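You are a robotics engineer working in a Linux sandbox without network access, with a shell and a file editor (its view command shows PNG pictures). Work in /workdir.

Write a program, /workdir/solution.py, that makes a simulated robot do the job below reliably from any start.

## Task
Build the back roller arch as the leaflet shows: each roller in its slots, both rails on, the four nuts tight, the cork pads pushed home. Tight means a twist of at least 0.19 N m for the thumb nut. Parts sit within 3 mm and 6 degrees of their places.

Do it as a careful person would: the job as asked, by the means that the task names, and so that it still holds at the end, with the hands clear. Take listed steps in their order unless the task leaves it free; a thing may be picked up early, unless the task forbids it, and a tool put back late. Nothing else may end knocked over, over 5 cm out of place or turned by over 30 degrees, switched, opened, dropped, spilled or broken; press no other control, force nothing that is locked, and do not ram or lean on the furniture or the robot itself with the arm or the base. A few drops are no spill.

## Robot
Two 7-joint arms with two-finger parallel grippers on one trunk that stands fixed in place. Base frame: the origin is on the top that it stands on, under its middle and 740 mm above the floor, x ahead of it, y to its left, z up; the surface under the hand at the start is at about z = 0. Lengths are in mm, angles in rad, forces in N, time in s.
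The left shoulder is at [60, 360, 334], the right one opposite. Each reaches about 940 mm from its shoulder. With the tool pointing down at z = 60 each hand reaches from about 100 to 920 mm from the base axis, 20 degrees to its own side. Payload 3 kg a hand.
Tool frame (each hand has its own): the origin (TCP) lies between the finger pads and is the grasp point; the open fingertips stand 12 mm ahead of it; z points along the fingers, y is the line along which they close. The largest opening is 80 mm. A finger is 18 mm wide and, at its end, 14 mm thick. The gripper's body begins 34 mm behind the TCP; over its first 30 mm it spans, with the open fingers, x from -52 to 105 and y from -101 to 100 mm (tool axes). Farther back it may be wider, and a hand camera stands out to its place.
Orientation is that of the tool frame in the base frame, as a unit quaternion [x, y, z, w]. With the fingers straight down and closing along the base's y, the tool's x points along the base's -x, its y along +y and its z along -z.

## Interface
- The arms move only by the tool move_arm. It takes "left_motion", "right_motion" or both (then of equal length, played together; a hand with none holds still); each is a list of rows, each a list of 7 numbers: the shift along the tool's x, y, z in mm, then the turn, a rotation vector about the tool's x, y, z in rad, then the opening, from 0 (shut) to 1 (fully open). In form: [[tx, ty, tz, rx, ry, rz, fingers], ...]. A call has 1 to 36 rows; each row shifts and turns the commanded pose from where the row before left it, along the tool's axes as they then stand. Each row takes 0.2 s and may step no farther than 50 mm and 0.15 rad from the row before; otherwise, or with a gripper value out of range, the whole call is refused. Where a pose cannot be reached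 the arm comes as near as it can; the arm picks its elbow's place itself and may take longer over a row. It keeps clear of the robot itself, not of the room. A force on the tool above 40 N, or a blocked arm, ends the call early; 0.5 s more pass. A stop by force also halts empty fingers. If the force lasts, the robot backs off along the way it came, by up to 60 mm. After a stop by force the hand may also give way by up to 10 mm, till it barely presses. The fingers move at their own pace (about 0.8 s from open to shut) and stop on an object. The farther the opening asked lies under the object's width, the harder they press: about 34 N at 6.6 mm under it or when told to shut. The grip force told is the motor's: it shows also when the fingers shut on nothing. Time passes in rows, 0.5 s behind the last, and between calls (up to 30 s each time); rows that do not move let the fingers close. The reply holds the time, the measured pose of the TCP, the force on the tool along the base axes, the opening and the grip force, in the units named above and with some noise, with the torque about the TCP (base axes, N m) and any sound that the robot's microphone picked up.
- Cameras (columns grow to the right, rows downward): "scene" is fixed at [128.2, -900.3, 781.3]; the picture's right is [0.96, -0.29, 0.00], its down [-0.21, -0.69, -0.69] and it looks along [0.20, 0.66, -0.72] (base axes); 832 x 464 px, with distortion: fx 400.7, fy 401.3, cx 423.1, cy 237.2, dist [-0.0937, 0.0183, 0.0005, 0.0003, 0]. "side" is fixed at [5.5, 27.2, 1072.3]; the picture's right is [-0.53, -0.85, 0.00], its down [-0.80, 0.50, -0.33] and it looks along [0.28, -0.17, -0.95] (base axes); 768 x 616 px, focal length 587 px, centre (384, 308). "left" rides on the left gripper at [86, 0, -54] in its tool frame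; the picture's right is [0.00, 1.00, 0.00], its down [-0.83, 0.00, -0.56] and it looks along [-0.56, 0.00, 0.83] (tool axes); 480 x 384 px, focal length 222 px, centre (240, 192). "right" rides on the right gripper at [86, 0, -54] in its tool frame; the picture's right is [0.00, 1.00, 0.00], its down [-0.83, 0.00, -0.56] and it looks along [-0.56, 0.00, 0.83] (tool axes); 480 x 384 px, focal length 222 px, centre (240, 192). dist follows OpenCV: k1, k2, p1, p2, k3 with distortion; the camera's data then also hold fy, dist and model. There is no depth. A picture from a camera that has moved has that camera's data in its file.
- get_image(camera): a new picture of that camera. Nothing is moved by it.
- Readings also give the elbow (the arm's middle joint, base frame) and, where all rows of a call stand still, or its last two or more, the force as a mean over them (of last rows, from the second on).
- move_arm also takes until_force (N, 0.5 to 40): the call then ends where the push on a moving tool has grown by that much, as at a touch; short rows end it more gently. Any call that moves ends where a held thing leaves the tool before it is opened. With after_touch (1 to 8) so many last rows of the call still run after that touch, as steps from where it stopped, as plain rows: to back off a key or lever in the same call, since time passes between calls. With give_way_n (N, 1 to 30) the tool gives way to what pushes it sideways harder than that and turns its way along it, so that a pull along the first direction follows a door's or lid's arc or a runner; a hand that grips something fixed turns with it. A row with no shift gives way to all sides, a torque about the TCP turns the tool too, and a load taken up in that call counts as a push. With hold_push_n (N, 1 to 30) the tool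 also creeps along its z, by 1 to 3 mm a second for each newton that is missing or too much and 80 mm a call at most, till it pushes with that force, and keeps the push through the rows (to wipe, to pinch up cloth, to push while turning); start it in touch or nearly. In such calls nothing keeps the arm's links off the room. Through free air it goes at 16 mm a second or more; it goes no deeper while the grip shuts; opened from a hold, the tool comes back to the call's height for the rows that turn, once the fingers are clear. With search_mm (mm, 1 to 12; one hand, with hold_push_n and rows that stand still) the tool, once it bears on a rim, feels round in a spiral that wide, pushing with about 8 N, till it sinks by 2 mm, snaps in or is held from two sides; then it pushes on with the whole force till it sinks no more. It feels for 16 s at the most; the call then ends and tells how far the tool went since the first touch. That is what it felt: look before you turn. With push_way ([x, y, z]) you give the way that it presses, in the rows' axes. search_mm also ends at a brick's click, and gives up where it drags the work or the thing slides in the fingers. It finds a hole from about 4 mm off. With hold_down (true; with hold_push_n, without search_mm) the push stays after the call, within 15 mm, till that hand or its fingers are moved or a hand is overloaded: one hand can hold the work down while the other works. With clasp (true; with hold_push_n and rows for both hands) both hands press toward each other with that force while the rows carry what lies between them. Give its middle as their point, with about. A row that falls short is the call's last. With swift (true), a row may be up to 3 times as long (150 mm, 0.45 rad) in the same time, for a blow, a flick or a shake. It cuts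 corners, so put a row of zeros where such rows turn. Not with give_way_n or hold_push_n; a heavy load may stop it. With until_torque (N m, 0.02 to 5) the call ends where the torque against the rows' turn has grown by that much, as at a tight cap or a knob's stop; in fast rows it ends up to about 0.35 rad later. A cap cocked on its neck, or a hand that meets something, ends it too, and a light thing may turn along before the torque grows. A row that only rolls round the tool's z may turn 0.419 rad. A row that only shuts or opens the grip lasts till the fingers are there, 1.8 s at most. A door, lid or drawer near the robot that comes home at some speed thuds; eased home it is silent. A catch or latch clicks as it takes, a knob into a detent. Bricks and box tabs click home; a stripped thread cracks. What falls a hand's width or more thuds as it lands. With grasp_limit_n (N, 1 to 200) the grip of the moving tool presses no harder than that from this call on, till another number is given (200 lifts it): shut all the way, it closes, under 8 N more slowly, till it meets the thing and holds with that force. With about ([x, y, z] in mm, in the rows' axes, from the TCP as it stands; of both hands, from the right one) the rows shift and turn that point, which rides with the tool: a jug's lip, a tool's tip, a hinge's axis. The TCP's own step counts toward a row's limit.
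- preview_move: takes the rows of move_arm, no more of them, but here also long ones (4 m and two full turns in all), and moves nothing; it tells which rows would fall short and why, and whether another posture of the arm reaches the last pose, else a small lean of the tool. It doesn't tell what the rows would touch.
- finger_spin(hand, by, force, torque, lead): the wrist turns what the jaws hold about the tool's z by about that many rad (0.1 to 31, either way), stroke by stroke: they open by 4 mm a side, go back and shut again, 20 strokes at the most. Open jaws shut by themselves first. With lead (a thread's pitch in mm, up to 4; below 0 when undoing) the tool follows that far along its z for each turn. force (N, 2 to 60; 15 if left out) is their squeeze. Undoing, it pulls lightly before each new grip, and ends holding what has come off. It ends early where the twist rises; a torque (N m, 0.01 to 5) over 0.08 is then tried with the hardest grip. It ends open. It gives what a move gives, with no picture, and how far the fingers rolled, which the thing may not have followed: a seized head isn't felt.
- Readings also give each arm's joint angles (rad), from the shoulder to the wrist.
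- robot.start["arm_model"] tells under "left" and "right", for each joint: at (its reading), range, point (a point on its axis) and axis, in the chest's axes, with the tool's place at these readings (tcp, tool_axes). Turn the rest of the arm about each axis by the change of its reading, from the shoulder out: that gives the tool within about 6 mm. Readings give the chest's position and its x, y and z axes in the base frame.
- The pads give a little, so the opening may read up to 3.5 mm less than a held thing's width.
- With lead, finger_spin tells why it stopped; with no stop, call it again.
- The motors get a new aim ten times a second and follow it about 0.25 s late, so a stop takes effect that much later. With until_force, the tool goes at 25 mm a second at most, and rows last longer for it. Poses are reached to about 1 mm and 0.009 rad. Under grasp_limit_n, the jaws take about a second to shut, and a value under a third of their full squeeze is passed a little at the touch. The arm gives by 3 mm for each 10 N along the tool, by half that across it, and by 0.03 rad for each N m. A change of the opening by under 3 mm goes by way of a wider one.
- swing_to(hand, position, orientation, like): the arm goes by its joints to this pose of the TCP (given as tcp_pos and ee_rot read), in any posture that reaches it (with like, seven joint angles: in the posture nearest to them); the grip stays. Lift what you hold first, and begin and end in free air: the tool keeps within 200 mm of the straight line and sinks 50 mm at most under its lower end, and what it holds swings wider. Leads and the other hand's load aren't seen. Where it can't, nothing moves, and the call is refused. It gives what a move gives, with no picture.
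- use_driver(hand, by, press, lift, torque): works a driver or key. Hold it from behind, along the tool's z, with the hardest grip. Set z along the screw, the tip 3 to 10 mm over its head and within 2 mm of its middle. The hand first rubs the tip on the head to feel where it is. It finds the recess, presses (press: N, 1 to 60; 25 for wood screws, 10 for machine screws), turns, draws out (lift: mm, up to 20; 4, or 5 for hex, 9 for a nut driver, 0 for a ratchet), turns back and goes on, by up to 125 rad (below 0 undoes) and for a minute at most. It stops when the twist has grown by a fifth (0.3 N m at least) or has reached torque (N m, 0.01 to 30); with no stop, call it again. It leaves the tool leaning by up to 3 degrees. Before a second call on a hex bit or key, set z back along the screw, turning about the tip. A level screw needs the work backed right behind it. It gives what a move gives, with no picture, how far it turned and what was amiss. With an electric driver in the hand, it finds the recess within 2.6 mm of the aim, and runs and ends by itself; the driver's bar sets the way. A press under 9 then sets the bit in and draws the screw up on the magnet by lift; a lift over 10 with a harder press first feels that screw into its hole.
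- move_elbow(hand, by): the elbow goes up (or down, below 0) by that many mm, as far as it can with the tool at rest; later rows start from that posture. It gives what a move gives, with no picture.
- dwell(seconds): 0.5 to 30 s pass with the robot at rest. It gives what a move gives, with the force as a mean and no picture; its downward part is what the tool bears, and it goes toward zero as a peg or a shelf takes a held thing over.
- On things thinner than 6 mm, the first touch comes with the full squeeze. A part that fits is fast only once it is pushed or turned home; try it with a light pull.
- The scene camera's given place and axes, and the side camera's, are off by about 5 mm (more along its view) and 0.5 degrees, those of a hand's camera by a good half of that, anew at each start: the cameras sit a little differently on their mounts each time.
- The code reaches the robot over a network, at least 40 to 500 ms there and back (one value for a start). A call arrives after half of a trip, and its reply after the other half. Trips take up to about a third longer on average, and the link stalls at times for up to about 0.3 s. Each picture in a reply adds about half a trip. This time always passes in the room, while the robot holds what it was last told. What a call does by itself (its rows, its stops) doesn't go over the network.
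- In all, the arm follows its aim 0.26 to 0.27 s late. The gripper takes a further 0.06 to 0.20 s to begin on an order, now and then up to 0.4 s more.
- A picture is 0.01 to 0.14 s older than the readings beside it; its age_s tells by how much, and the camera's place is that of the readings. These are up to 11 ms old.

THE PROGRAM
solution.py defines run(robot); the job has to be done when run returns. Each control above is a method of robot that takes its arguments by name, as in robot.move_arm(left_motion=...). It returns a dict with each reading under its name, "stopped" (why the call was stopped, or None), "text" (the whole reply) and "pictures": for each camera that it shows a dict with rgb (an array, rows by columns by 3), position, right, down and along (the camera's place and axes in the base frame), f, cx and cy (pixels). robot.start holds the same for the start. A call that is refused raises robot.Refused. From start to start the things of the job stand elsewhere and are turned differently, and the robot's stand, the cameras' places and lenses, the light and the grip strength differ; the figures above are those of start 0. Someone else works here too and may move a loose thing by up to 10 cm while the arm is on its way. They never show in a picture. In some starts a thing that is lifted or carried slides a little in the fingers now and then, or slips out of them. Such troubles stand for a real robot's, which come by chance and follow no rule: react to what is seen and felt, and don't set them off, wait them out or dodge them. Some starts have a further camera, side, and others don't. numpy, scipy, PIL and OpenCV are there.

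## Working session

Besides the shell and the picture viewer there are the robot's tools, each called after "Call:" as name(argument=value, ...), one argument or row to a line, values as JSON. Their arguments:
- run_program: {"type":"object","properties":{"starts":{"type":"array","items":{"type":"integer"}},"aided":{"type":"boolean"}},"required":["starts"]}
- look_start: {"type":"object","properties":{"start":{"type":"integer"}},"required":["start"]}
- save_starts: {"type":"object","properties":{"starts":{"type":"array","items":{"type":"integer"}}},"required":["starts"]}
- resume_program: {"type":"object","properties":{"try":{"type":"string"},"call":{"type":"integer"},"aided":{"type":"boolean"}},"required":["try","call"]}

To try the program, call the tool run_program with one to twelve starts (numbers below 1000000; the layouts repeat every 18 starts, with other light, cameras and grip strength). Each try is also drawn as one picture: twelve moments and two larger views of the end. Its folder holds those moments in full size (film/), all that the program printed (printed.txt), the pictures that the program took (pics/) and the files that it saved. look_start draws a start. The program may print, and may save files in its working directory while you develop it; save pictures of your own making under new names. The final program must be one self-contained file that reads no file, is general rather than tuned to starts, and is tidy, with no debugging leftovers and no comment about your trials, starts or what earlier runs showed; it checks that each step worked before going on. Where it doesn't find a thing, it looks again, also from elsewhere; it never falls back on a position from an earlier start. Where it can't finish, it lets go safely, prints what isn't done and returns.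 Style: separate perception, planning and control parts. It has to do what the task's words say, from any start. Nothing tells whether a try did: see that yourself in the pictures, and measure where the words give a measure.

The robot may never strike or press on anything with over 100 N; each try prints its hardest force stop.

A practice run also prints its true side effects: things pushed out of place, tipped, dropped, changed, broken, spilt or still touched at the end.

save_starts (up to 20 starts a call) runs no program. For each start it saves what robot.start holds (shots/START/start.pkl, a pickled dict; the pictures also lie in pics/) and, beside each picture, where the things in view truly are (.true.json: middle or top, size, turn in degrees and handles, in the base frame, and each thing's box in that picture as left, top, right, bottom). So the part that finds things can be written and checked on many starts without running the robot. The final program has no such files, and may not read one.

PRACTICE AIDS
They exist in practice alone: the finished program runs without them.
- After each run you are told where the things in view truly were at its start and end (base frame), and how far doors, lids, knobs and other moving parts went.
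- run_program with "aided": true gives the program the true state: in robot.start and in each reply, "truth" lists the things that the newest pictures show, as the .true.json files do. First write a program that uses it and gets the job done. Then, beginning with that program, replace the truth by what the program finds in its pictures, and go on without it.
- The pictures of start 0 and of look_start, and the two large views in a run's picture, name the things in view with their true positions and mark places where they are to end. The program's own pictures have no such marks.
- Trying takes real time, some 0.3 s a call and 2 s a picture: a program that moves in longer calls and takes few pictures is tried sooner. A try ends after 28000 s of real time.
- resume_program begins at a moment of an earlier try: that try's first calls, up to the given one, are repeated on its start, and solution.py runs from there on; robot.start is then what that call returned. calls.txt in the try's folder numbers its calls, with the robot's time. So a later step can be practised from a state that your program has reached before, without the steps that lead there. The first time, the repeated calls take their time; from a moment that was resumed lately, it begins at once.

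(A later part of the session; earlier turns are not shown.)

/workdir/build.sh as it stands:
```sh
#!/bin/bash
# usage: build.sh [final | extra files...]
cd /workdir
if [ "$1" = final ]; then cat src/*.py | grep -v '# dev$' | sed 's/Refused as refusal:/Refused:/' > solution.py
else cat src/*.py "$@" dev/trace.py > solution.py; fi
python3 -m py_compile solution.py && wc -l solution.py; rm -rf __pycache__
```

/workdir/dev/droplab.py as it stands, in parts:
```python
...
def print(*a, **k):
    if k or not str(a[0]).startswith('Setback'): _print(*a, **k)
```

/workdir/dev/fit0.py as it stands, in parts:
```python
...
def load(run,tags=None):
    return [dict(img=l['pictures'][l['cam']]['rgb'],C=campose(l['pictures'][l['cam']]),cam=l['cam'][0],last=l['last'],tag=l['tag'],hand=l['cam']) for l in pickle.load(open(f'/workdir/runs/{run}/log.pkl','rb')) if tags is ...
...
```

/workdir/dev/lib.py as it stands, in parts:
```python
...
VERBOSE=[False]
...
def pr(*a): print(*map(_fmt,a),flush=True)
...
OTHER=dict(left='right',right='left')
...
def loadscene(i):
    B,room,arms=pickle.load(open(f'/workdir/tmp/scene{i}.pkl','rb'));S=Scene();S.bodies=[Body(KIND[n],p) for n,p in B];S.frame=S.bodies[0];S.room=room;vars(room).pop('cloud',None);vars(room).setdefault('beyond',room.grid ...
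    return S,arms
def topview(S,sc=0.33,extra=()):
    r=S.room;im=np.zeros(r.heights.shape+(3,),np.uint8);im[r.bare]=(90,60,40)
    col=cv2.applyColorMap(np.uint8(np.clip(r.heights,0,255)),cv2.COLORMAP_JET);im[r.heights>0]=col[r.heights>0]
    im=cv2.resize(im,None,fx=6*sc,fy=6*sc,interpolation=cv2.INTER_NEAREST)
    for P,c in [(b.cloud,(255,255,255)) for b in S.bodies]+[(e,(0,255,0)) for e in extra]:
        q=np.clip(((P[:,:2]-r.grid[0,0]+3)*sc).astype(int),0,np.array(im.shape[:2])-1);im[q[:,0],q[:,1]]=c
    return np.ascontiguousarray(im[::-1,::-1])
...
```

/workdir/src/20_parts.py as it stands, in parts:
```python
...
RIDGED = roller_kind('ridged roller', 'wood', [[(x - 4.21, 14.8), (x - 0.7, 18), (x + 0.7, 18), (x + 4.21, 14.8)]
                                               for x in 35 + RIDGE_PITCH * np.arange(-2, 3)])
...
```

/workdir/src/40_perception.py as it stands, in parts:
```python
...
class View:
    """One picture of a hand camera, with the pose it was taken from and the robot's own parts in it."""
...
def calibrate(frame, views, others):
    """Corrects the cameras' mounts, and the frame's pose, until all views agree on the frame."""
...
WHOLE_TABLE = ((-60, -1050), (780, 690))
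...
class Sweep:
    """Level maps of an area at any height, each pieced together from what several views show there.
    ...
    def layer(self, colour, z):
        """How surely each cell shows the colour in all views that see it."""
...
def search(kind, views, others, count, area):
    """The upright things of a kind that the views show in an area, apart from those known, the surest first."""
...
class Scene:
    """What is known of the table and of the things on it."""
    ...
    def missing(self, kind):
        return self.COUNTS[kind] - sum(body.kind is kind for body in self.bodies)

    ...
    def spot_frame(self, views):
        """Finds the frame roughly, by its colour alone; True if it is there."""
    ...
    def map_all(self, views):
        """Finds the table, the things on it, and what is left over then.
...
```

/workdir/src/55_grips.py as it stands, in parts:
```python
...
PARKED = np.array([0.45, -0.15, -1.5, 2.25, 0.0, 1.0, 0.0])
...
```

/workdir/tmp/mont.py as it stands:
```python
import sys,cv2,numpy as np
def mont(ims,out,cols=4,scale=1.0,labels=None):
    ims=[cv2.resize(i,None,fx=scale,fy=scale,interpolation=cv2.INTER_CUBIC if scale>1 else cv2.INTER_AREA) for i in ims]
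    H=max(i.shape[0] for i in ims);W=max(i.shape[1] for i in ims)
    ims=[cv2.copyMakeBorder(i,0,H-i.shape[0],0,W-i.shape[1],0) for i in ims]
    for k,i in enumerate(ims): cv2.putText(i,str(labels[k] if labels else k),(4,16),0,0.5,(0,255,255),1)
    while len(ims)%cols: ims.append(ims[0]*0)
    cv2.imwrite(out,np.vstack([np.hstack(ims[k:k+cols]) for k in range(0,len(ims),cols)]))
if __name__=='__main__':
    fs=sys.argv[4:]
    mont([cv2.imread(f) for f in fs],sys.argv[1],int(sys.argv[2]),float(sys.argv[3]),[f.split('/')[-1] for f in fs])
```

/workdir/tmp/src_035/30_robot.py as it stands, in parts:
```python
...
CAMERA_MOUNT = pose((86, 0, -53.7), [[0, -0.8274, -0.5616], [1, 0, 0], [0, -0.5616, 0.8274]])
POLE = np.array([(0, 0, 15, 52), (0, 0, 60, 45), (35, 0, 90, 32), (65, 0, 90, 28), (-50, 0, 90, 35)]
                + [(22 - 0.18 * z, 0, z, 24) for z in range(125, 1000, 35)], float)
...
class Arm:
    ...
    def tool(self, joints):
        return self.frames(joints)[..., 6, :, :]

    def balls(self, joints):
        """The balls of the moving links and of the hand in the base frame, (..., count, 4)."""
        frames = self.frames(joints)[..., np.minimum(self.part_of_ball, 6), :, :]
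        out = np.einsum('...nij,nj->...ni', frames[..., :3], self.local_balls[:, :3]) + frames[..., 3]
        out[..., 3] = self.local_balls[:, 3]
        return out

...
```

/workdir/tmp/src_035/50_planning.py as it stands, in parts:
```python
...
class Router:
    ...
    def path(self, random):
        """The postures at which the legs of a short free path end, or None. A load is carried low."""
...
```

Call:
run_program(
  starts=[201,202,203,204,205,206,207,208,209,210,211,212],
)

```text
start 201: the program ran to its end; ended at 1892 s after 1052 calls; force stops 0; side effects: none; picture: runs/039_start201/film.png
truly, at the start (base frame, mm): arch frame middle [326.0, -182.0, 37.0], turned -89.0 degrees; smooth roller middle [356.0, 134.0, 18.0], turned -169.0 degrees; ridged roller middle [286.0, 237.0, 18.0], turned -4.0 degrees; ball roller middle [270.0, -404.0, 24.0], turned -90.0 degrees; ridged roller middle [270.0, -460.0, 24.0], turned -90.0 degrees; ball roller middle [182.0, 59.0, 24.0], turned -90.0 degrees; ridged roller middle [270.0, -572.0, 24.0], turned -90.0 degrees; smooth roller middle [334.0, -634.0, 18.0], turned -89.0 degrees; curved rail middle [198.0, -176.0, 26.0], turned -86.0 degrees; cork pad middle [452.0, 49.0, 14.0], turned -86.0 degrees; curved rail middle [471.0, -205.0, 26.0], turned -93.0 degrees; cork pad middle [465.0, 167.0, 14.0], turned -167.0 degrees; thumb nut middle [423.0, -452.0, 8.0], turned 81.0 degrees; thumb nut middle [589.0, -459.0, 8.0], turned 3.0 degrees; thumb nut middle [416.0, -506.0, 8.0], turned 86.0 degrees; thumb nut middle [598.0, -406.0, 8.0], turned 29.0 degrees
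truly, at the end (base frame, mm): arch frame middle [325.0, -184.0, 37.0], turned -89.0 degrees; smooth roller middle [323.0, -64.0, 37.0], turned 91.0 degrees; ridged roller middle [325.0, -183.0, 68.0], turned -89.0 degrees; ball roller middle [326.0, -223.0, 64.0], turned 91.0 degrees; ridged roller middle [326.0, -263.0, 54.0], turned -89.0 degrees; ball roller middle [324.0, -143.0, 64.0], turned 91.0 degrees; ridged roller middle [324.0, -104.0, 54.0], turned 91.0 degrees; smooth roller middle [326.0, -303.0, 37.0], turned -89.0 degrees; curved rail middle [259.0, -185.0, 56.0], turned -89.0 degrees; cork pad middle [326.0, -351.0, 40.0], turned 90.0 degrees; curved rail middle [391.0, -183.0, 56.0], turned -89.0 degrees; cork pad middle [323.0, -17.0, 40.0], turned 91.0 degrees; thumb nut middle [257.0, -18.0, 44.0], turned 21.0 degrees; thumb nut middle [393.0, -349.0, 44.0], turned -34.0 degrees; thumb nut middle [389.0, -17.0, 44.0], turned 155.0 degrees; thumb nut middle [261.0, -350.0, 44.0], turned -61.0 degrees
Setback: something has been moved.
The arch is built.

start 202: the program ran to its end; ended at 1534 s after 860 calls; force stops 0; side effects: none; picture: runs/039_start202/film.png
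truly, at the start (base frame, mm): arch frame middle [351.0, -95.0, 37.0], turned -94.0 degrees; smooth roller middle [328.0, 261.0, 24.0], turned -85.0 degrees; ridged roller middle [323.0, 316.0, 24.0], turned -85.0 degrees; ball roller middle [295.0, -321.0, 24.0], turned -90.0 degrees; ridged roller middle [295.0, -377.0, 24.0], turned -90.0 degrees; ball roller middle [332.0, 204.0, 24.0], turned -85.0 degrees; ridged roller middle [225.0, -579.0, 18.0], turned 148.0 degrees; smooth roller middle [565.0, -486.0, 18.0], turned -2.0 degrees; curved rail middle [214.0, -67.0, 26.0], turned -86.0 degrees; cork pad middle [455.0, 329.0, 14.0], turned 174.0 degrees; curved rail middle [480.0, -66.0, 26.0], turned -91.0 degrees; cork pad middle [545.0, 297.0, 14.0], turned -36.0 degrees; thumb nut middle [444.0, -406.0, 8.0], turned -94.0 degrees; thumb nut middle [615.0, -352.0, 8.0], turned -27.0 degrees; thumb nut middle [147.0, -267.0, 8.0], turned 87.0 degrees; thumb nut middle [421.0, -343.0, 8.0], turned 108.0 degrees
truly, at the end (base frame, mm): arch frame middle [350.0, -97.0, 37.0], turned -95.0 degrees; smooth roller middle [341.0, -216.0, 37.0], turned 85.0 degrees; ridged roller middle [351.0, -96.0, 68.0], turned 86.0 degrees; ball roller middle [347.0, -135.0, 64.0], turned 85.0 degrees; ridged roller middle [356.0, -16.0, 54.0], turned -95.0 degrees; ball roller middle [354.0, -56.0, 64.0], turned 86.0 degrees; ridged roller middle [344.0, -176.0, 54.0], turned 85.0 degrees; smooth roller middle [359.0, 23.0, 37.0], turned -94.0 degrees; curved rail middle [284.0, -92.0, 56.0], turned -95.0 degrees; cork pad middle [337.0, -263.0, 40.0], turned -95.0 degrees; curved rail middle [416.0, -101.0, 56.0], turned 85.0 degrees; cork pad middle [363.0, 70.0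, 40.0], turned 86.0 degrees; thumb nut middle [403.0, -267.0, 44.0], turned -38.0 degrees; thumb nut middle [297.0, 74.0, 44.0], turned 63.0 degrees; thumb nut middle [271.0, -257.0, 44.0], turned -2.0 degrees; thumb nut middle [429.0, 64.0, 44.0], turned -150.0 degrees
Setback: a cork pad slipped out of the fingers.
The arch is built.

start 203: the program ran to its end; ended at 1683 s after 905 calls; force stops 1, the hardest at 40 N; side effects: none; picture: runs/039_start203/film.png
truly, at the start (base frame, mm): arch frame middle [355.0, -179.0, 37.0], turned -91.0 degrees; smooth roller middle [315.0, 262.0, 18.0], turned 74.0 degrees; ridged roller middle [140.0, 43.0, 18.0], turned -11.0 degrees; ball roller middle [306.0, -413.0, 24.0], turned -95.0 degrees; ridged roller middle [301.0, -469.0, 24.0], turned -95.0 degrees; ball roller middle [547.0, 251.0, 17.0], turned -90.0 degrees; ridged roller middle [396.0, -684.0, 18.0], turned 53.0 degrees; smooth roller middle [296.0, -524.0, 24.0], turned -95.0 degrees; curved rail middle [221.0, -158.0, 26.0], turned -90.0 degrees; cork pad middle [451.0, 81.0, 14.0], turned -106.0 degrees; curved rail middle [489.0, -176.0, 26.0], turned -91.0 degrees; cork pad middle [477.0, 175.0, 14.0], turned -97.0 degrees; thumb nut middle [474.0, -566.0, 8.0], turned -17.0 degrees; thumb nut middle [508.0, -436.0, 8.0], turned 90.0 degrees; thumb nut middle [424.0, -426.0, 8.0], turned 60.0 degrees; thumb nut middle [442.0, -510.0, 8.0], turned -64.0 degrees
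truly, at the end (base frame, mm): arch frame middle [355.0, -179.0, 37.0], turned -91.0 degrees; smooth roller middle [357.0, -59.0, 37.0], turned -91.0 degrees; ridged roller middle [354.0, -258.0, 54.0], turned -91.0 degrees; ball roller middle [356.0, -140.0, 64.0], turned -91.0 degrees; ridged roller middle [355.0, -99.0, 54.0], turned 89.0 degrees; ball roller middle [355.0, -219.0, 65.0], turned 89.0 degrees; ridged roller middle [354.0, -179.0, 68.0], turned 89.0 degrees; smooth roller middle [354.0, -298.0, 37.0], turned -91.0 degrees; curved rail middle [421.0, -180.0, 56.0], turned 89.0 degrees; cork pad middle [357.0, -12.0, 40.0], turned 89.0 degrees; curved rail middle [288.0, -178.0, 56.0], turned 89.0 degrees; cork pad middle [352.0, -346.0, 40.0], turned 89.0 degrees; thumb nut middle [291.0, -12.0, 44.0], turned 75.0 degrees; thumb nut middle [418.0, -346.0, 44.0], turned -59.0 degrees; thumb nut middle [286.0, -344.0, 44.0], turned -15.0 degrees; thumb nut middle [423.0, -14.0, 44.0], turned -9.0 degrees
Setback: something has been moved.
Setback: a thumb nut slipped out of the fingers.
The arch is built.

start 204: the program ran to its end; ended at 1666 s after 811 calls; force stops 0; side effects: none; picture: runs/039_start204/film.png
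truly, at the start (base frame, mm): arch frame middle [326.0, -287.0, 37.0], turned -89.0 degrees; smooth roller middle [290.0, 40.0, 24.0], turned -90.0 degrees; ridged roller middle [305.0, 130.0, 18.0], turned 138.0 degrees; ball roller middle [289.0, -517.0, 24.0], turned -91.0 degrees; ridged roller middle [288.0, -572.0, 24.0], turned -91.0 degrees; ball roller middle [56.0, -129.0, 17.0], turned 2.0 degrees; ridged roller middle [386.0, -782.0, 18.0], turned -29.0 degrees; smooth roller middle [288.0, -628.0, 24.0], turned -91.0 degrees; curved rail middle [195.0, -276.0, 26.0], turned -82.0 degrees; cork pad middle [435.0, -36.0, 14.0], turned 119.0 degrees; curved rail middle [432.0, -315.0, 26.0], turned -91.0 degrees; cork pad middle [589.0, 91.0, 14.0], turned -87.0 degrees; thumb nut middle [492.0, -613.0, 8.0], turned -161.0 degrees; thumb nut middle [111.0, -488.0, 8.0], turned 74.0 degrees; thumb nut middle [491.0, -550.0, 8.0], turned 40.0 degrees; thumb nut middle [438.0, -633.0, 8.0], turned -13.0 degrees
truly, at the end (base frame, mm): arch frame middle [325.0, -288.0, 37.0], turned -89.0 degrees; smooth roller middle [323.0, -168.0, 37.0], turned -89.0 degrees; ridged roller middle [326.0, -288.0, 68.0], turned -89.0 degrees; ball roller middle [325.0, -248.0, 65.0], turned -89.0 degrees; ridged roller middle [325.0, -368.0, 54.0], turned -89.0 degrees; ball roller middle [326.0, -327.0, 65.0], turned 91.0 degrees; ridged roller middle [324.0, -208.0, 54.0], turned -89.0 degrees; smooth roller middle [326.0, -408.0, 37.0], turned -89.0 degrees; curved rail middle [391.0, -287.0, 56.0], turned -89.0 degrees; cork pad middle [323.0, -121.0, 40.0], turned 91.0 degrees; curved rail middle [259.0, -289.0, 56.0], turned -89.0 degrees; cork pad middle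 [327.0, -455.0, 40.0], turned -89.0 degrees; thumb nut middle [257.0, -123.0, 44.0], turned -106.0 degrees; thumb nut middle [261.0, -455.0, 44.0], turned -2.0 degrees; thumb nut middle [389.0, -121.0, 44.0], turned 97.0 degrees; thumb nut middle [393.0, -453.0, 44.0], turned -108.0 degrees
Setback: something has been moved.
The arch is built.

start 205: the program ran to its end; ended at 1193 s after 674 calls; force stops 0; side effects: none; picture: runs/039_start205/film.png
truly, at the start (base frame, mm): arch frame middle [350.0, -174.0, 37.0], turned -89.0 degrees; smooth roller middle [290.0, 108.0, 24.0], turned -87.0 degrees; ridged roller middle [287.0, 164.0, 24.0], turned -87.0 degrees; ball roller middle [260.0, -411.0, 24.0], turned -83.0 degrees; ridged roller middle [267.0, -466.0, 24.0], turned -83.0 degrees; ball roller middle [294.0, 52.0, 24.0], turned -87.0 degrees; ridged roller middle [305.0, -688.0, 18.0], turned -180.0 degrees; smooth roller middle [501.0, -637.0, 18.0], turned 121.0 degrees; curved rail middle [213.0, -173.0, 26.0], turned -90.0 degrees; cork pad middle [329.0, 249.0, 14.0], turned -133.0 degrees; curved rail middle [465.0, -180.0, 26.0], turned -90.0 degrees; cork pad middle [574.0, 196.0, 14.0], turned -178.0 degrees; thumb nut middle [163.0, -239.0, 8.0], turned 150.0 degrees; thumb nut middle [617.0, -443.0, 8.0], turned -113.0 degrees; thumb nut middle [405.0, -409.0, 8.0], turned -39.0 degrees; thumb nut middle [563.0, -502.0, 8.0], turned -48.0 degrees
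truly, at the end (base frame, mm): arch frame middle [350.0, -174.0, 37.0], turned -89.0 degrees; smooth roller middle [290.0, 108.0, 24.0], turned -87.0 degrees; ridged roller middle [350.0, -174.0, 68.0], turned 91.0 degrees; ball roller middle [260.0, -411.0, 24.0], turned -83.0 degrees; ridged roller middle [348.0, -94.0, 54.0], turned -89.0 degrees; ball roller middle [294.0, 52.0, 24.0], turned -87.0 degrees; ridged roller middle [305.0, -688.0, 18.0], turned -180.0 degrees; smooth roller middle [501.0, -637.0, 18.0], turned 121.0 degrees; curved rail middle [213.0, -173.0, 26.0], turned -90.0 degrees; cork pad middle [329.0, 249.0, 14.0], turned -133.0 degrees; curved rail middle [465.0, -180.0, 26.0], turned -90.0 degrees; cork pad middle [574.0, 196.0, 14.0], turned -178.0 degrees; thumb nut middle [163.0, -239.0, 8.0], turned 150.0 degrees; thumb nut middle [617.0, -443.0, 8.0], turned -113.0 degrees; thumb nut middle [405.0, -409.0, 8.0], turned -39.0 degrees; thumb nut middle [563.0, -502.0, 8.0], turned -48.0 degrees
Setback: a ridged roller was not found.
Setback: a ridged roller was not found.
Setback: a ridged roller was not found.
Setback: a ridged roller was not found.
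Setback: a ridged roller was not found.
Setback: a ridged roller was not found.
Setback: a ridged roller was not found.
Setback: a ridged roller was not found.
Setback: a ridged roller was not found.
Setback: a ridged roller was not found.
Setback: a ridged roller was not found.
Setback: a ridged roller was not found.
Not done: 1 x ridged roller not built in, 2 x ball roller not built in, 2 x smooth roller not built in, 2 x rail not built in, 4 x thumb nut not built in, 2 x cork pad not built in.

start 206: the program ran to its end; ended at 1350 s after 773 calls; force stops 0; side effects: none; picture: runs/039_start206/film.png
truly, at the start (base frame, mm): arch frame middle [350.0, -179.0, 37.0], turned -88.0 degrees; smooth roller middle [285.0, 107.0, 24.0], turned -91.0 degrees; ridged roller middle [286.0, 163.0, 24.0], turned -91.0 degrees; ball roller middle [300.0, -416.0, 24.0], turned -93.0 degrees; ridged roller middle [297.0, -471.0, 24.0], turned -93.0 degrees; ball roller middle [119.0, -154.0, 17.0], turned 9.0 degrees; ridged roller middle [344.0, -673.0, 18.0], turned 120.0 degrees; smooth roller middle [294.0, -527.0, 24.0], turned -93.0 degrees; curved rail middle [231.0, -191.0, 26.0], turned -88.0 degrees; cork pad middle [295.0, 270.0, 14.0], turned 66.0 degrees; curved rail middle [465.0, -180.0, 26.0], turned -90.0 degrees; cork pad middle [474.0, 120.0, 14.0], turned 162.0 degrees; thumb nut middle [638.0, -460.0, 8.0], turned -154.0 degrees; thumb nut middle [559.0, -479.0, 8.0], turned 31.0 degrees; thumb nut middle [495.0, -478.0, 8.0], turned 8.0 degrees; thumb nut middle [430.0, -411.0, 8.0], turned -88.0 degrees
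truly, at the end (base frame, mm): arch frame middle [349.0, -179.0, 37.0], turned -89.0 degrees; smooth roller middle [347.0, -59.0, 37.0], turned 91.0 degrees; ridged roller middle [348.0, -99.0, 54.0], turned 91.0 degrees; ball roller middle [349.0, -219.0, 64.0], turned -89.0 degrees; ridged roller middle [350.0, -259.0, 54.0], turned -89.0 degrees; ball roller middle [348.0, -139.0, 65.0], turned -89.0 degrees; ridged roller middle [349.0, -179.0, 68.0], turned 91.0 degrees; smooth roller middle [352.0, -299.0, 37.0], turned -89.0 degrees; curved rail middle [415.0, -178.0, 56.0], turned 91.0 degrees; cork pad middle [352.0, -346.0, 40.0], turned 91.0 degrees; curved rail middle [283.0, -181.0, 56.0], turned -89.0 degrees; cork pad middle [345.0, -12.0, 40.0], turned -89.0 degrees; thumb nut middle [286.0, -346.0, 44.0], turned 56.0 degrees; thumb nut middle [280.0, -14.0, 44.0], turned 19.0 degrees; thumb nut middle [412.0, -12.0, 44.0], turned 55.0 degrees; thumb nut middle [418.0, -344.0, 44.0], turned 54.0 degrees
The arch is built.

start 207: the program ran to its end; ended at 1350 s after 776 calls; force stops 0; side effects: none; picture: runs/039_start207/film.png
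truly, at the start (base frame, mm): arch frame middle [364.0, -160.0, 37.0], turned -90.0 degrees; smooth roller middle [295.0, 120.0, 24.0], turned -90.0 degrees; ridged roller middle [293.0, 237.0, 18.0], turned -100.0 degrees; ball roller middle [298.0, -407.0, 24.0], turned -92.0 degrees; ridged roller middle [296.0, -462.0, 24.0], turned -92.0 degrees; ball roller middle [295.0, 64.0, 24.0], turned -90.0 degrees; ridged roller middle [248.0, -684.0, 18.0], turned 36.0 degrees; smooth roller middle [294.0, -518.0, 24.0], turned -92.0 degrees; curved rail middle [184.0, -245.0, 26.0], turned -90.0 degrees; cork pad middle [523.0, 75.0, 14.0], turned -88.0 degrees; curved rail middle [473.0, -180.0, 26.0], turned -89.0 degrees; cork pad middle [609.0, 166.0, 14.0], turned -106.0 degrees; thumb nut middle [419.0, -434.0, 8.0], turned -154.0 degrees; thumb nut middle [587.0, -448.0, 8.0], turned 112.0 degrees; thumb nut middle [497.0, -581.0, 8.0], turned 15.0 degrees; thumb nut middle [408.0, -519.0, 8.0], turned 71.0 degrees
truly, at the end (base frame, mm): arch frame middle [365.0, -161.0, 37.0], turned -91.0 degrees; smooth roller middle [366.0, -41.0, 37.0], turned -91.0 degrees; ridged roller middle [365.0, -81.0, 54.0], turned 89.0 degrees; ball roller middle [364.0, -202.0, 64.0], turned -91.0 degrees; ridged roller middle [365.0, -161.0, 68.0], turned -91.0 degrees; ball roller middle [365.0, -122.0, 64.0], turned -91.0 degrees; ridged roller middle [364.0, -241.0, 54.0], turned -91.0 degrees; smooth roller middle [363.0, -281.0, 37.0], turned -90.0 degrees; curved rail middle [299.0, -161.0, 56.0], turned -91.0 degrees; cork pad middle [363.0, -328.0, 40.0], turned 89.0 degrees; curved rail middle [431.0, -161.0, 56.0], turned 89.0 degrees; cork pad middle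 [366.0, 6.0, 40.0], turned 89.0 degrees; thumb nut middle [300.0, 5.0, 44.0], turned -102.0 degrees; thumb nut middle [297.0, -327.0, 44.0], turned -13.0 degrees; thumb nut middle [432.0, 4.0, 44.0], turned 86.0 degrees; thumb nut middle [429.0, -328.0, 44.0], turned 133.0 degrees
Setback: a ridged roller would not go onto its seat.
Setback: a cork pad slipped out of the fingers.
The arch is built.

start 208: the program ran to its end; ended at 1522 s after 867 calls; force stops 0; side effects: none; picture: runs/039_start208/film.png
truly, at the start (base frame, mm): arch frame middle [328.0, -157.0, 37.0], turned -90.0 degrees; smooth roller middle [303.0, 130.0, 24.0], turned -92.0 degrees; ridged roller middle [330.0, 284.0, 18.0], turned -93.0 degrees; ball roller middle [310.0, -429.0, 24.0], turned -88.0 degrees; ridged roller middle [312.0, -485.0, 24.0], turned -88.0 degrees; ball roller middle [145.0, 26.0, 17.0], turned 177.0 degrees; ridged roller middle [317.0, -597.0, 24.0], turned -88.0 degrees; smooth roller middle [437.0, -679.0, 18.0], turned 83.0 degrees; curved rail middle [220.0, -180.0, 26.0], turned -89.0 degrees; cork pad middle [426.0, 162.0, 14.0], turned -175.0 degrees; curved rail middle [473.0, -182.0, 26.0], turned -90.0 degrees; cork pad middle [551.0, 100.0, 14.0], turned 85.0 degrees; thumb nut middle [617.0, -449.0, 8.0], turned -165.0 degrees; thumb nut middle [84.0, -475.0, 8.0], turned -131.0 degrees; thumb nut middle [418.0, -376.0, 8.0], turned -176.0 degrees; thumb nut middle [461.0, -468.0, 8.0], turned 25.0 degrees
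truly, at the end (base frame, mm): arch frame middle [327.0, -157.0, 37.0], turned -90.0 degrees; smooth roller middle [326.0, -278.0, 37.0], turned 90.0 degrees; ridged roller middle [328.0, -78.0, 54.0], turned -90.0 degrees; ball roller middle [327.0, -118.0, 65.0], turned -90.0 degrees; ridged roller middle [326.0, -237.0, 54.0], turned -90.0 degrees; ball roller middle [327.0, -198.0, 64.0], turned -90.0 degrees; ridged roller middle [327.0, -158.0, 68.0], turned -90.0 degrees; smooth roller middle [328.0, -38.0, 37.0], turned -90.0 degrees; curved rail middle [394.0, -157.0, 56.0], turned 90.0 degrees; cork pad middle [327.0, -324.0, 40.0], turned 90.0 degrees; curved rail middle [261.0, -157.0, 56.0], turned -90.0 degrees; cork pad middle [328.0, 10.0, 40.0], turned -90.0 degrees; thumb nut middle [393.0, -324.0, 44.0], turned -19.0 degrees; thumb nut middle [261.0, -323.0, 44.0], turned -72.0 degrees; thumb nut middle [262.0, 9.0, 44.0], turned -142.0 degrees; thumb nut middle [394.0, 8.0, 44.0], turned 87.0 degrees
The arch is built.

start 209: the program ran to its end; ended at 1734 s after 803 calls; force stops 1, the hardest at 40 N; side effects: none; picture: runs/039_start209/film.png
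truly, at the start (base frame, mm): arch frame middle [356.0, -357.0, 37.0], turned -90.0 degrees; smooth roller middle [326.0, -71.0, 24.0], turned -90.0 degrees; ridged roller middle [326.0, -15.0, 24.0], turned -90.0 degrees; ball roller middle [224.0, -614.0, 24.0], turned -88.0 degrees; ridged roller middle [225.0, -669.0, 24.0], turned -88.0 degrees; ball roller middle [326.0, -128.0, 24.0], turned -90.0 degrees; ridged roller middle [301.0, -885.0, 18.0], turned -77.0 degrees; smooth roller middle [461.0, -736.0, 18.0], turned 2.0 degrees; curved rail middle [189.0, -342.0, 26.0], turned -85.0 degrees; cork pad middle [356.0, 67.0, 14.0], turned -138.0 degrees; curved rail middle [458.0, -430.0, 26.0], turned -90.0 degrees; cork pad middle [517.0, -81.0, 14.0], turned -116.0 degrees; thumb nut middle [388.0, -615.0, 8.0], turned -157.0 degrees; thumb nut middle [405.0, -667.0, 8.0], turned -37.0 degrees; thumb nut middle [163.0, -563.0, 8.0], turned 179.0 degrees; thumb nut middle [617.0, -639.0, 8.0], turned 97.0 degrees
truly, at the end (base frame, mm): arch frame middle [357.0, -357.0, 37.0], turned -90.0 degrees; smooth roller middle [357.0, -237.0, 37.0], turned 90.0 degrees; ridged roller middle [357.0, -357.0, 68.0], turned -90.0 degrees; ball roller middle [357.0, -397.0, 64.0], turned -90.0 degrees; ridged roller middle [357.0, -437.0, 54.0], turned -90.0 degrees; ball roller middle [356.0, -318.0, 64.0], turned -90.0 degrees; ridged roller middle [357.0, -277.0, 54.0], turned 90.0 degrees; smooth roller middle [357.0, -477.0, 37.0], turned 90.0 degrees; curved rail middle [291.0, -357.0, 56.0], turned -90.0 degrees; cork pad middle [356.0, -190.0, 40.0], turned -90.0 degrees; curved rail middle [423.0, -357.0, 56.0], turned -90.0 degrees; cork pad middle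 [357.0, -524.0, 40.0], turned -90.0 degrees; thumb nut middle [423.0, -190.0, 44.0], turned 173.0 degrees; thumb nut middle [424.0, -522.0, 44.0], turned 36.0 degrees; thumb nut middle [292.0, -523.0, 44.0], turned 133.0 degrees; thumb nut middle [291.0, -191.0, 44.0], turned 139.0 degrees
The arch is built.

start 210: the program ran to its end; ended at 1755 s after 802 calls; force stops 0; side effects: none; picture: runs/039_start210/film.png
truly, at the start (base frame, mm): arch frame middle [357.0, -171.0, 37.0], turned -89.0 degrees; smooth roller middle [242.0, 152.0, 24.0], turned -52.0 degrees; ridged roller middle [510.0, 238.0, 18.0], turned 88.0 degrees; ball roller middle [295.0, -401.0, 24.0], turned -90.0 degrees; ridged roller middle [294.0, -456.0, 24.0], turned -90.0 degrees; ball roller middle [276.0, 108.0, 24.0], turned -52.0 degrees; ridged roller middle [194.0, -647.0, 18.0], turned 81.0 degrees; smooth roller middle [294.0, -512.0, 24.0], turned -90.0 degrees; curved rail middle [238.0, -169.0, 26.0], turned -87.0 degrees; cork pad middle [142.0, -138.0, 14.0], turned 177.0 degrees; curved rail middle [484.0, -188.0, 26.0], turned -89.0 degrees; cork pad middle [563.0, 149.0, 14.0], turned 16.0 degrees; thumb nut middle [473.0, -433.0, 8.0], turned -20.0 degrees; thumb nut middle [585.0, -439.0, 8.0], turned -89.0 degrees; thumb nut middle [409.0, -522.0, 8.0], turned 145.0 degrees; thumb nut middle [463.0, -519.0, 8.0], turned -100.0 degrees
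truly, at the end (base frame, mm): arch frame middle [357.0, -172.0, 37.0], turned -89.0 degrees; smooth roller middle [356.0, -52.0, 37.0], turned 91.0 degrees; ridged roller middle [356.0, -92.0, 54.0], turned -89.0 degrees; ball roller middle [358.0, -212.0, 64.0], turned -89.0 degrees; ridged roller middle [358.0, -171.0, 68.0], turned -89.0 degrees; ball roller middle [357.0, -133.0, 64.0], turned -89.0 degrees; ridged roller middle [359.0, -251.0, 54.0], turned -89.0 degrees; smooth roller middle [359.0, -292.0, 37.0], turned -89.0 degrees; curved rail middle [424.0, -172.0, 56.0], turned 91.0 degrees; cork pad middle [355.0, -5.0, 40.0], turned -89.0 degrees; curved rail middle [292.0, -173.0, 56.0], turned -89.0 degrees; cork pad middle [360.0, -339.0, 40.0], turned -89.0 degrees; thumb nut middle [426.0, -337.0, 44.0], turned -7.0 degrees; thumb nut middle [294.0, -339.0, 44.0], turned 175.0 degrees; thumb nut middle [289.0, -7.0, 44.0], turned -143.0 degrees; thumb nut middle [421.0, -5.0, 44.0], turned -32.0 degrees
Setback: a smooth roller slipped out of the fingers.
Setback: a thumb nut slipped out of the fingers.
The arch is built.

start 211: the program ran to its end; ended at 1434 s after 807 calls; force stops 0; side effects: none; picture: runs/039_start211/film.png
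truly, at the start (base frame, mm): arch frame middle [325.0, -108.0, 37.0], turned -91.0 degrees; smooth roller middle [295.0, 170.0, 24.0], turned -90.0 degrees; ridged roller middle [287.0, 299.0, 18.0], turned -61.0 degrees; ball roller middle [268.0, -361.0, 24.0], turned -88.0 degrees; ridged roller middle [270.0, -416.0, 24.0], turned -88.0 degrees; ball roller middle [295.0, 114.0, 24.0], turned -90.0 degrees; ridged roller middle [356.0, -627.0, 18.0], turned 121.0 degrees; smooth roller middle [272.0, -472.0, 24.0], turned -88.0 degrees; curved rail middle [148.0, -31.0, 26.0], turned -97.0 degrees; cork pad middle [511.0, 125.0, 14.0], turned -85.0 degrees; curved rail middle [451.0, -153.0, 26.0], turned -91.0 degrees; cork pad middle [641.0, 175.0, 14.0], turned 81.0 degrees; thumb nut middle [421.0, -513.0, 8.0], turned 176.0 degrees; thumb nut middle [575.0, -506.0, 8.0], turned -87.0 degrees; thumb nut middle [403.0, -410.0, 8.0], turned 74.0 degrees; thumb nut middle [396.0, -355.0, 8.0], turned -178.0 degrees
truly, at the end (base frame, mm): arch frame middle [324.0, -106.0, 37.0], turned -91.0 degrees; smooth roller middle [326.0, 13.0, 37.0], turned -91.0 degrees; ridged roller middle [325.0, -27.0, 54.0], turned -91.0 degrees; ball roller middle [324.0, -67.0, 64.0], turned -91.0 degrees; ridged roller middle [324.0, -107.0, 68.0], turned 89.0 degrees; ball roller middle [323.0, -145.0, 64.0], turned 89.0 degrees; ridged roller middle [323.0, -187.0, 54.0], turned 89.0 degrees; smooth roller middle [323.0, -226.0, 37.0], turned 89.0 degrees; curved rail middle [390.0, -108.0, 56.0], turned -91.0 degrees; cork pad middle [326.0, 60.0, 40.0], turned -91.0 degrees; curved rail middle [258.0, -105.0, 56.0], turned -91.0 degrees; cork pad middle [322.0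, -273.0, 40.0], turned -91.0 degrees; thumb nut middle [256.0, -272.0, 44.0], turned 74.0 degrees; thumb nut middle [388.0, -273.0, 44.0], turned 170.0 degrees; thumb nut middle [260.0, 60.0, 44.0], turned -28.0 degrees; thumb nut middle [392.0, 59.0, 44.0], turned 119.0 degrees
The arch is built.

start 212: the program ran to its end; ended at 1278 s after 714 calls; force stops 0; side effects: none; picture: runs/039_start212/film.png
truly, at the start (base frame, mm): arch frame middle [310.0, -180.0, 37.0], turned -79.0 degrees; smooth roller middle [401.0, 253.0, 18.0], turned -95.0 degrees; ridged roller middle [141.0, 153.0, 18.0], turned -17.0 degrees; ball roller middle [290.0, -420.0, 24.0], turned -90.0 degrees; ridged roller middle [290.0, -476.0, 24.0], turned -90.0 degrees; ball roller middle [295.0, 64.0, 24.0], turned -90.0 degrees; ridged roller middle [359.0, -657.0, 18.0], turned -113.0 degrees; smooth roller middle [291.0, -532.0, 24.0], turned -90.0 degrees; curved rail middle [140.0, -137.0, 26.0], turned -85.0 degrees; cork pad middle [462.0, 132.0, 14.0], turned -2.0 degrees; curved rail middle [451.0, -146.0, 26.0], turned -88.0 degrees; cork pad middle [568.0, 139.0, 14.0], turned -160.0 degrees; thumb nut middle [447.0, -565.0, 8.0], turned 138.0 degrees; thumb nut middle [402.0, -466.0, 8.0], turned -52.0 degrees; thumb nut middle [462.0, -434.0, 8.0], turned 163.0 degrees; thumb nut middle [494.0, -495.0, 8.0], turned -79.0 degrees
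truly, at the end (base frame, mm): arch frame middle [309.0, -181.0, 37.0], turned -79.0 degrees; smooth roller middle [331.0, -298.0, 37.0], turned 101.0 degrees; ridged roller middle [309.0, -180.0, 68.0], turned -79.0 degrees; ball roller middle [316.0, -220.0, 64.0], turned -79.0 degrees; ridged roller middle [324.0, -259.0, 54.0], turned -79.0 degrees; ball roller middle [302.0, -141.0, 64.0], turned 101.0 degrees; ridged roller middle [294.0, -102.0, 54.0], turned -79.0 degrees; smooth roller middle [287.0, -63.0, 37.0], turned 101.0 degrees; curved rail middle [244.0, -194.0, 56.0], turned -79.0 degrees; cork pad middle [340.0, -345.0, 40.0], turned -79.0 degrees; curved rail middle [373.0, -169.0, 56.0], turned -79.0 degrees; cork pad middle [278.0, -17.0, 40.0], turned 101.0 degrees; thumb nut middle [275.0, -356.0, 44.0], turned 45.0 degrees; thumb nut middle [405.0, -332.0, 44.0], turned -122.0 degrees; thumb nut middle [213.0, -30.0, 44.0], turned -78.0 degrees; thumb nut middle [343.0, -5.0, 44.0], turned -10.0 degrees
Setback: the frame or the part in the fingers has shifted.
The arch is built.
```

```bash
cd /workdir && ./build.sh >/dev/null; sed -n 1,72p dev/lib.py; cat runs/039_start205/pics/$(ls runs/039_start205/pics | grep right.json | sed -n 3p) | head -c 600; ls runs/039_start205/pics | grep png | sort -n | head -24 | tr '\n' ' '; python3 - <<'EOF'
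import glob,cv2,numpy as np,os
fs=sorted(glob.glob('/workdir/runs/039_start205/pics/*t.png'),key=lambda f:int(os.path.basename(f).split('_')[0]))[2:10]
ims=[cv2.resize(cv2.imread(f),(400,320),interpolation=cv2.INTER_AREA) for f in fs]
cv2.imwrite('/workdir/tmp/m.png',np.vstack([np.hstack(ims[i:i+4]) for i in range(0,len(ims),4)]))
EOF
```

```text
import os
os.environ['OMP_NUM_THREADS']='1';os.environ['OPENBLAS_NUM_THREADS']='1'
import glob,sys,pickle,time,json
sys.path.insert(0,'/workdir/tmp')
from mont import mont
for _f in sorted(glob.glob('/workdir/src/*.py')): exec(compile(open(_f).read(),_f,'exec'))
np.set_printoptions(precision=2,suppress=True,linewidth=170)
VERBOSE=[False]
def _fmt(a):
    if isinstance(a, np.ndarray) and a.shape == (4, 4):
        return '<%.1f %.1f %.1f|%.1f %.1f %.1f>' % (*a[:3, 3], *Rotation.from_matrix(a[:3, :3] @ (DOWN[:3, :3] if a[2, 2] < -0.2 else np.eye(3))).as_euler('ZYX', degrees=True))
    if isinstance(a, Body): return a.kind.name + _fmt(a.pose)
    if isinstance(a, (float, np.floating)): return '%.2f' % a
    if isinstance(a, (list, tuple)): return '[' + ' '.join(map(_fmt, a)) + ']'
    return str(a)
def note(*a):
    if VERBOSE[0]: print(*map(_fmt,a))
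exec(open('/workdir/dev/trace.py').read().split('_TK =')[1].split('def note_plan')[0].join(['_TK =','']))
def pr(*a): print(*map(_fmt,a),flush=True)
def trace(run):
    out=[];f=open(glob.glob(f'/workdir/runs/{run}/trace.pkl')[0],'rb')
    while True:
        try: out.append(pickle.load(f))
        except Exception: return out
OTHER=dict(left='right',right='left')
TRUEKIND={'arch frame':FRAME,'smooth roller':SMOOTH,'ridged roller':RIDGED,'ball roller':BALL,'curved rail':RAIL,'cork pad':PAD,'thumb nut':NUT}
def truebody(t):
    k=TRUEKIND[t['name']];T=turn(z=t['yaw']+(90 if k in ROLLERS or k is PAD else 0));T[:3,3]=t['centre']-k.middle
    return Body(k,T)
def truths(T):
    d={}
    for n,k,r in T:
        if isinstance(r,dict):
            for t in r.get('truth',[]):
                if t['name'] in TRUEKIND: d[t['name'],tuple(np.round(np.array(t['centre'])/1))]=truebody(t)
    return list(d.values())
def shots(T):
    out=[];last=T[0][2]
    for i,(n,k,r) in enumerate(T):
        if n=='get_image' and k['camera'] in SIDES:
            p=dict(r['pictures'][k['camera']]);p['rgb']=cv2.imdecode(p['rgb'],1);out.append((k['camera'],p,last,i))
        elif isinstance(r,dict) and 'left_tcp_pos' in r: last=r
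    return out
SURVEYS=sorted([d.split('/')[-1] for d in glob.glob('/workdir/runs/009*')+glob.glob('/workdir/runs/01[01]_*')],key=lambda s:int(s.split('start')[1])%18)
def mkviews(T,cams=None):
    st=T[0][2];arms={s:Arm(st['arm_model'][s],st['chest position']) for s in SIDES};cams=cams or {s:Camera() for s in SIDES};V=[]
    for s,p,last,i in shots(T):
        o=OTHER[s];A=arms[s]
        balls=np.vstack([POLE,A.base,arms[o].base,arms[o].balls(last[o+'_joint angles']),A.balls(last[s+'_joint angles'])[A.part_of_ball<5]])
        v=View(cams[s],p,last[s+'_tcp_pos'],last[s+'_finger_gap'],balls);v.call=i;v.side=s;v.truth=T[i][2].get('truth');V.append(v)
    return V,cams,arms
def overlay(v,bodies,sc=2):
    im=cv2.resize(v.image[...,::-1].astype(np.uint8),None,fx=sc,fy=sc,interpolation=cv2.INTER_CUBIC)
    for b in bodies:
        some=outline(b,v,[o for o in bodies if o is not b])
        if len(some)<1: continue
        m=match_edges(b,v,some,1.5)
        for q,d,w in zip(v.project(m.points),m.offsets,m.weights):
            cv2.circle(im,tuple((((q+.5)*sc-.5)*16).round().astype(int)),8,(0,255,0) if w>0.2 and abs(d)<0.6 else (0,0,255),-1,16,4)
    return im
cv2.setNumThreads(1)
KIND={k.name:k for k in (FRAME,*ROLLERS,RAIL,NUT,PAD,*RACKS,LEAFLET)}
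def loadscene(i):
    B,room,arms=pickle.load(open(f'/workdir/tmp/scene{i}.pkl','rb'));S=Scene();S.bodies=[Body(KIND[n],p) for n,p in B];S.frame=S.bodies[0];S.room=room;vars(room).pop('cloud',None);vars(room).setdefault('beyond',room.grid[...,0]>735)
    return S,arms
def topview(S,sc=0.33,extra=()):
    r=S.room;im=np.zeros(r.heights.shape+(3,),np.uint8);im[r.bare]=(90,60,40)
    col=cv2.applyColorMap(np.uint8(np.clip(r.heights,0,255)),cv2.COLORMAP_JET);im[r.heights>0]=col[r.heights>0]
    im=cv2.resize(im,None,fx=6*sc,fy=6*sc,interpolation=cv2.INTER_NEAREST)
    for P,c in [(b.cloud,(255,255,255)) for b in S.bodies]+[(e,(0,255,0)) for e in extra]:
        q=np.clip(((P[:,:2]-r.grid[0,0]+3)*sc).astype(int),0,np.array(im.shape[:2])-1);im[q[:,0],q[:,1]]=c
    return np.ascontiguousarray(im[::-1,::-1])
{"position": [378.0, -740.4, 399.9], "right": [0.0024, 1.0, 0.0023], "down": [0.9845, -0.0028, 0.1752], "along": [0.1752, 0.0019, -0.9845], "f": 222.4, "cx": 240.0, "cy": 192.0, "age_s": 0.034}000_left.png 000_right.png 000_scene.png 000_side.png 007_left.png 011_left.png 014_left.png 018_left.png 024_right.png 028_right.png 032_right.png 035_right.png 039_right.png 043_right.png 047_right.png 055_left.png 059_left.png 063_left.png 072_right.png 085_right.png 088_right.png 095_right.png 101_right.png 113_right.png 
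```

View /workdir/tmp/m.png

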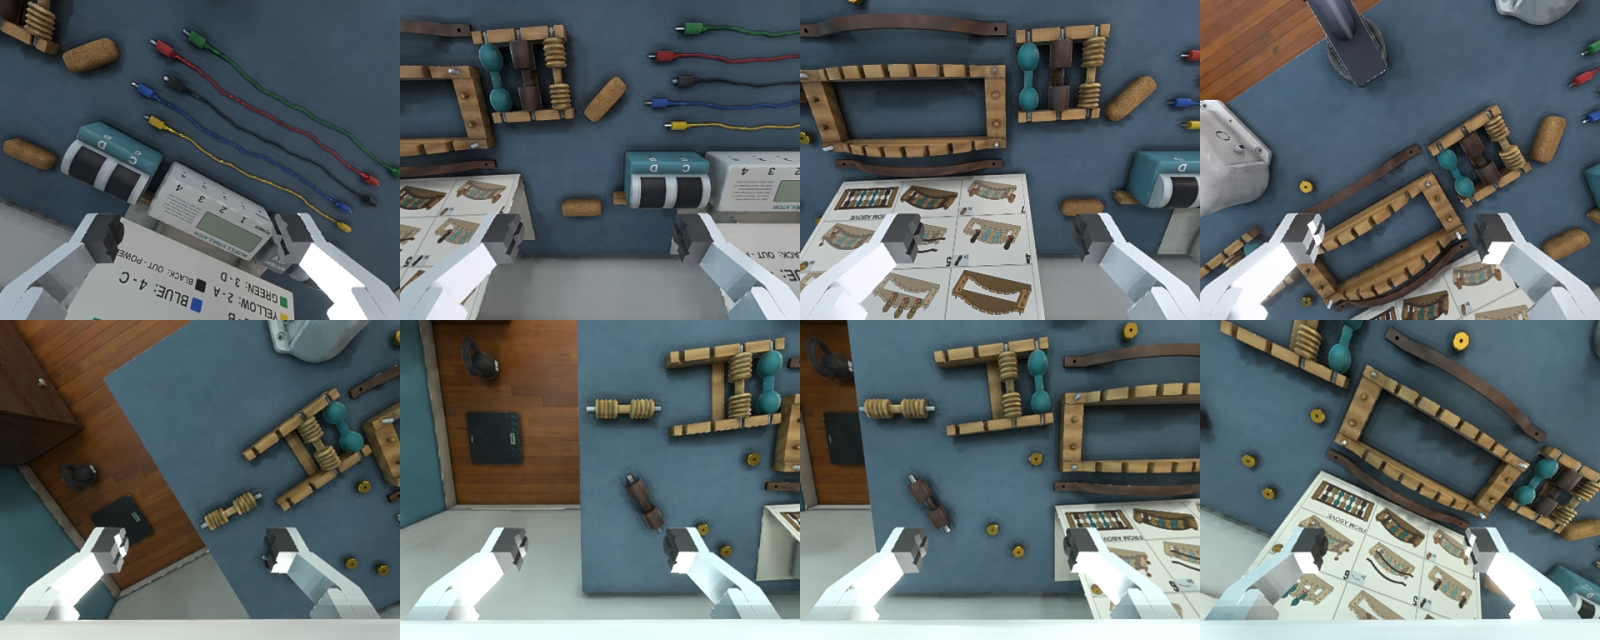

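```bash
cd /workdir/dev && cat >> lib.py <<'EOF'
def jsonviews(run,n=None):
    d=glob.glob(f'/workdir/runs/{run}')[0]+'/pics/';arms=loadscene(0)[1];S=Scene();V=[]
    fs=sorted(glob.glob(d+'*_left.json')+glob.glob(d+'*_right.json'),key=lambda f:int(os.path.basename(f).split('_')[0]))[2:][:n]
    for f in fs:
        j=json.load(open(f));s=f[:-5].split('_')[-1];j['rgb']=cv2.imread(f[:-4]+'png')[...,::-1]
        R=np.column_stack([j['right'],j['down'],j['along']])@CAMERA_MOUNT[:3,:3].T;p=np.array(j['position'])-R@CAMERA_MOUNT[:3,3]
        o=OTHER[s];v=View(S.cameras[s],j,p,80,np.vstack([POLE,arms[s].base,arms[o].base,arms[o].balls(PARKED)]));v.truth=None;v.side=s;V.append(v)
    return S,V,arms
EOF
cat > t65.py <<'EOF'
from lib import *
S,V,arms=jsonviews(sys.argv[1],14)
S.spot_frame(V[:8]);calibrate(S.frame,V,[]);S.map_all(V)
pr({k.name:S.missing(k) for k in S.COUNTS if S.missing(k)},[c.tint for c in S.cameras.values()])
r=S.room;pr(r.grid[r.on_table].min(0),r.grid[r.on_table].max(0))
VERBOSE[0]=True;pr(search(RIDGED,V,S.bodies,1,WHOLE_TABLE))
g=Sweep(V,WHOLE_TABLE,S.bodies,3).layer('table',0)[::-1,::-1];w=Sweep(V,WHOLE_TABLE,S.bodies,3).layer('wood',30)[::-1,::-1]
a=topview(S,0.34);f=lambda g:cv2.resize(np.uint8(np.clip(np.dstack([g]*3),0,1)*255),a.shape[1::-1])
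cv2.imwrite('../tmp/m.png',np.vstack([a,f(g),f(w)]))
EOF
python3 t65.py 039_start205
```

```text
{} [[-0.22  0.15] [-0.26  0.1 ]]
[ -36. -750.] [732. 684.]
   cand ridged roller<315.4 -1005.5 24.0|-35.5 -0.0 0.0> score 0.33 sup 0.17 col 0.66 spr 0.65
   cand ridged roller<474.0 -1003.0 18.0|-89.8 0.0 -0.0> score 0.28 sup 0.18 col 0.79 spr 0.43
   cand ridged roller<380.4 -1017.3 24.0|0.9 0.0 -0.0> score 0.25 sup 0.27 col 0.49 spr 0.46
   cand ridged roller<252.7 -990.5 18.0|39.5 0.0 -0.0> score 0.23 sup 0.10 col 0.50 spr 0.70
   cand ridged roller<124.3 -956.1 24.0|-82.4 0.0 -0.0> score 0.23 sup 0.13 col 0.45 spr 0.51
[]
```

View /workdir/tmp/m.png

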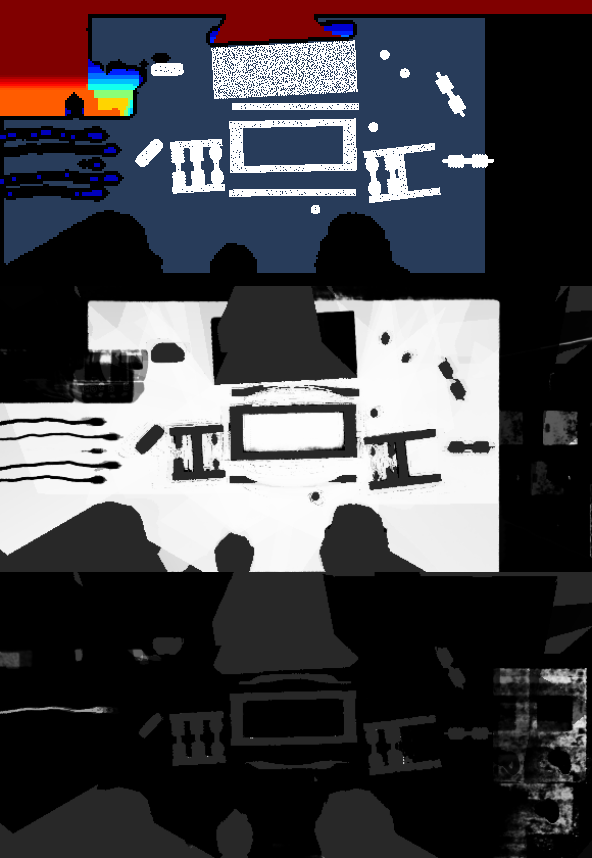

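```bash
cd /workdir/dev && cat > t66.py <<'EOF'
from lib import *
S,V,arms=jsonviews(sys.argv[1],70)
print(' '.join('%d%s:%d,%d,%d'%(i,v.side[0],*v.tool[:3,3]) for i,v in enumerate(V)))
EOF
python3 t66.py 039_start205; cat survey_run.py
```

```text
0l:339,479,320 1l:378,239,320 2l:379,0,320 3l:197,-28,315 4r:197,-708,316 5r:434,-740,315 6r:434,-489,316 7r:379,-239,320 8r:345,-178,261 9r:333,-168,194 10r:347,-192,193 11l:377,-125,253 12l:339,-163,194 13l:363,-177,193 14r:286,163,84 15r:349,-173,169 16r:349,-173,112 17r:349,-173,128 18r:267,-476,88 19r:347,-93,161 20r:346,-94,104 21r:347,-94,121 22l:387,483,261 23l:430,239,261 24l:432,-5,261 25l:247,-6,255 26r:239,-712,256 27r:432,-745,262 28r:432,-495,261 29r:430,-239,261 30l:334,190,175 31l:286,107,175 32l:337,232,184 33l:359,175,172 34l:322,231,184 35r:296,-677,201 36r:309,-670,201 37r:309,-685,201 38l:387,486,261 39l:470,265,255 40l:432,-2,261 41l:247,-2,255 42r:240,-709,256 43r:432,-741,261 44r:432,-491,261 45r:430,-236,261 46l:353,193,201 47l:345,181,200 48l:405,155,188 49l:283,442,256 50l:343,181,255 51l:305,-86,261 52l:113,-113,255 53r:113,-793,256 54r:350,-825,255 55r:350,-575,256 56r:350,-325,255 57r:319,-598,168 58r:319,-613,168 59r:375,-636,156 60l:328,253,200 61l:353,194,188 62l:315,245,200 63l:364,534,261 64l:444,317,256 65l:451,49,256 66l:214,22,256 67r:214,-657,256 68r:405,-694,261 69r:406,-439,261

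def run(robot):
    link = Link(robot); hands = {s: Hand(link, s) for s in SIDES}
    arms = {s: Arm(robot.start['arm_model'][s], robot.start['chest position']) for s in SIDES}
    g = np.mgrid[-100:900:20, -1100:900:20].reshape(2, -1).T
    lid = np.c_[g, np.interp(g[:, 0], (440, 660, 680), (100, 400, 900))]
    obs = Obstacles([lid]); rnd = np.random.default_rng(0)
    other = dict(left='right', right='left')
    def planner(s): return ArmPlanner(arms[s], hands[s].joints, obs, arms[other[s]], hands[other[s]].joints)
    def travel(s, tool, joints):
        barred = []
        for _ in range(6):
            path = planner(s).route(joints, 80, np.zeros((0, 3)), barred, rnd)
            if path is None: note('no route'); continue
            for q in path:
                if not hands[s].swing(tool if q is joints else arms[s].tool(q), q): barred.append(q); break
            else: return True
    def park(s):
        tool = shift(300, 640 if s == 'left' else -680, 330) @ turn(z=45 if s == 'left' else -45) @ DOWN
        travel(s, tool, planner(s).posture(tool)[0])
    def look(s, target, dist, unlike=(), slants=(0, 22, 40)):
        for tool, joints in planner(s).viewpoints(np.array(target, float), dist, 80, unlike, slants)[:3]:
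            if travel(s, tool, joints):
                note('look', s, target, tool, joints); hands[s].picture(); return tool
        note('no view', target); return np.eye(4)
    frame = [t for t in robot.start['truth'] if t['name'] == 'arch frame'][0]['centre']
    for h in hands.values():
        t = h.tool; t[0, 3] = min(t[0, 3], 400); t[2, 3] = 350; h.move(t)
    park('right')
    for s, spots in (('left', [(340, 480), (380, 240), (380, 0), (150, 0)]), ('right', [(150, -680), (380, -740), (380, -490), (380, -240)])):
        for x, y in spots: look(s, (x, y, 0), 400, slants=(0, 10))
        seen = []
        for dist in (300, 230, 230): seen.append(look(s, frame, dist, seen, (15, 30)))
        park(s)
```

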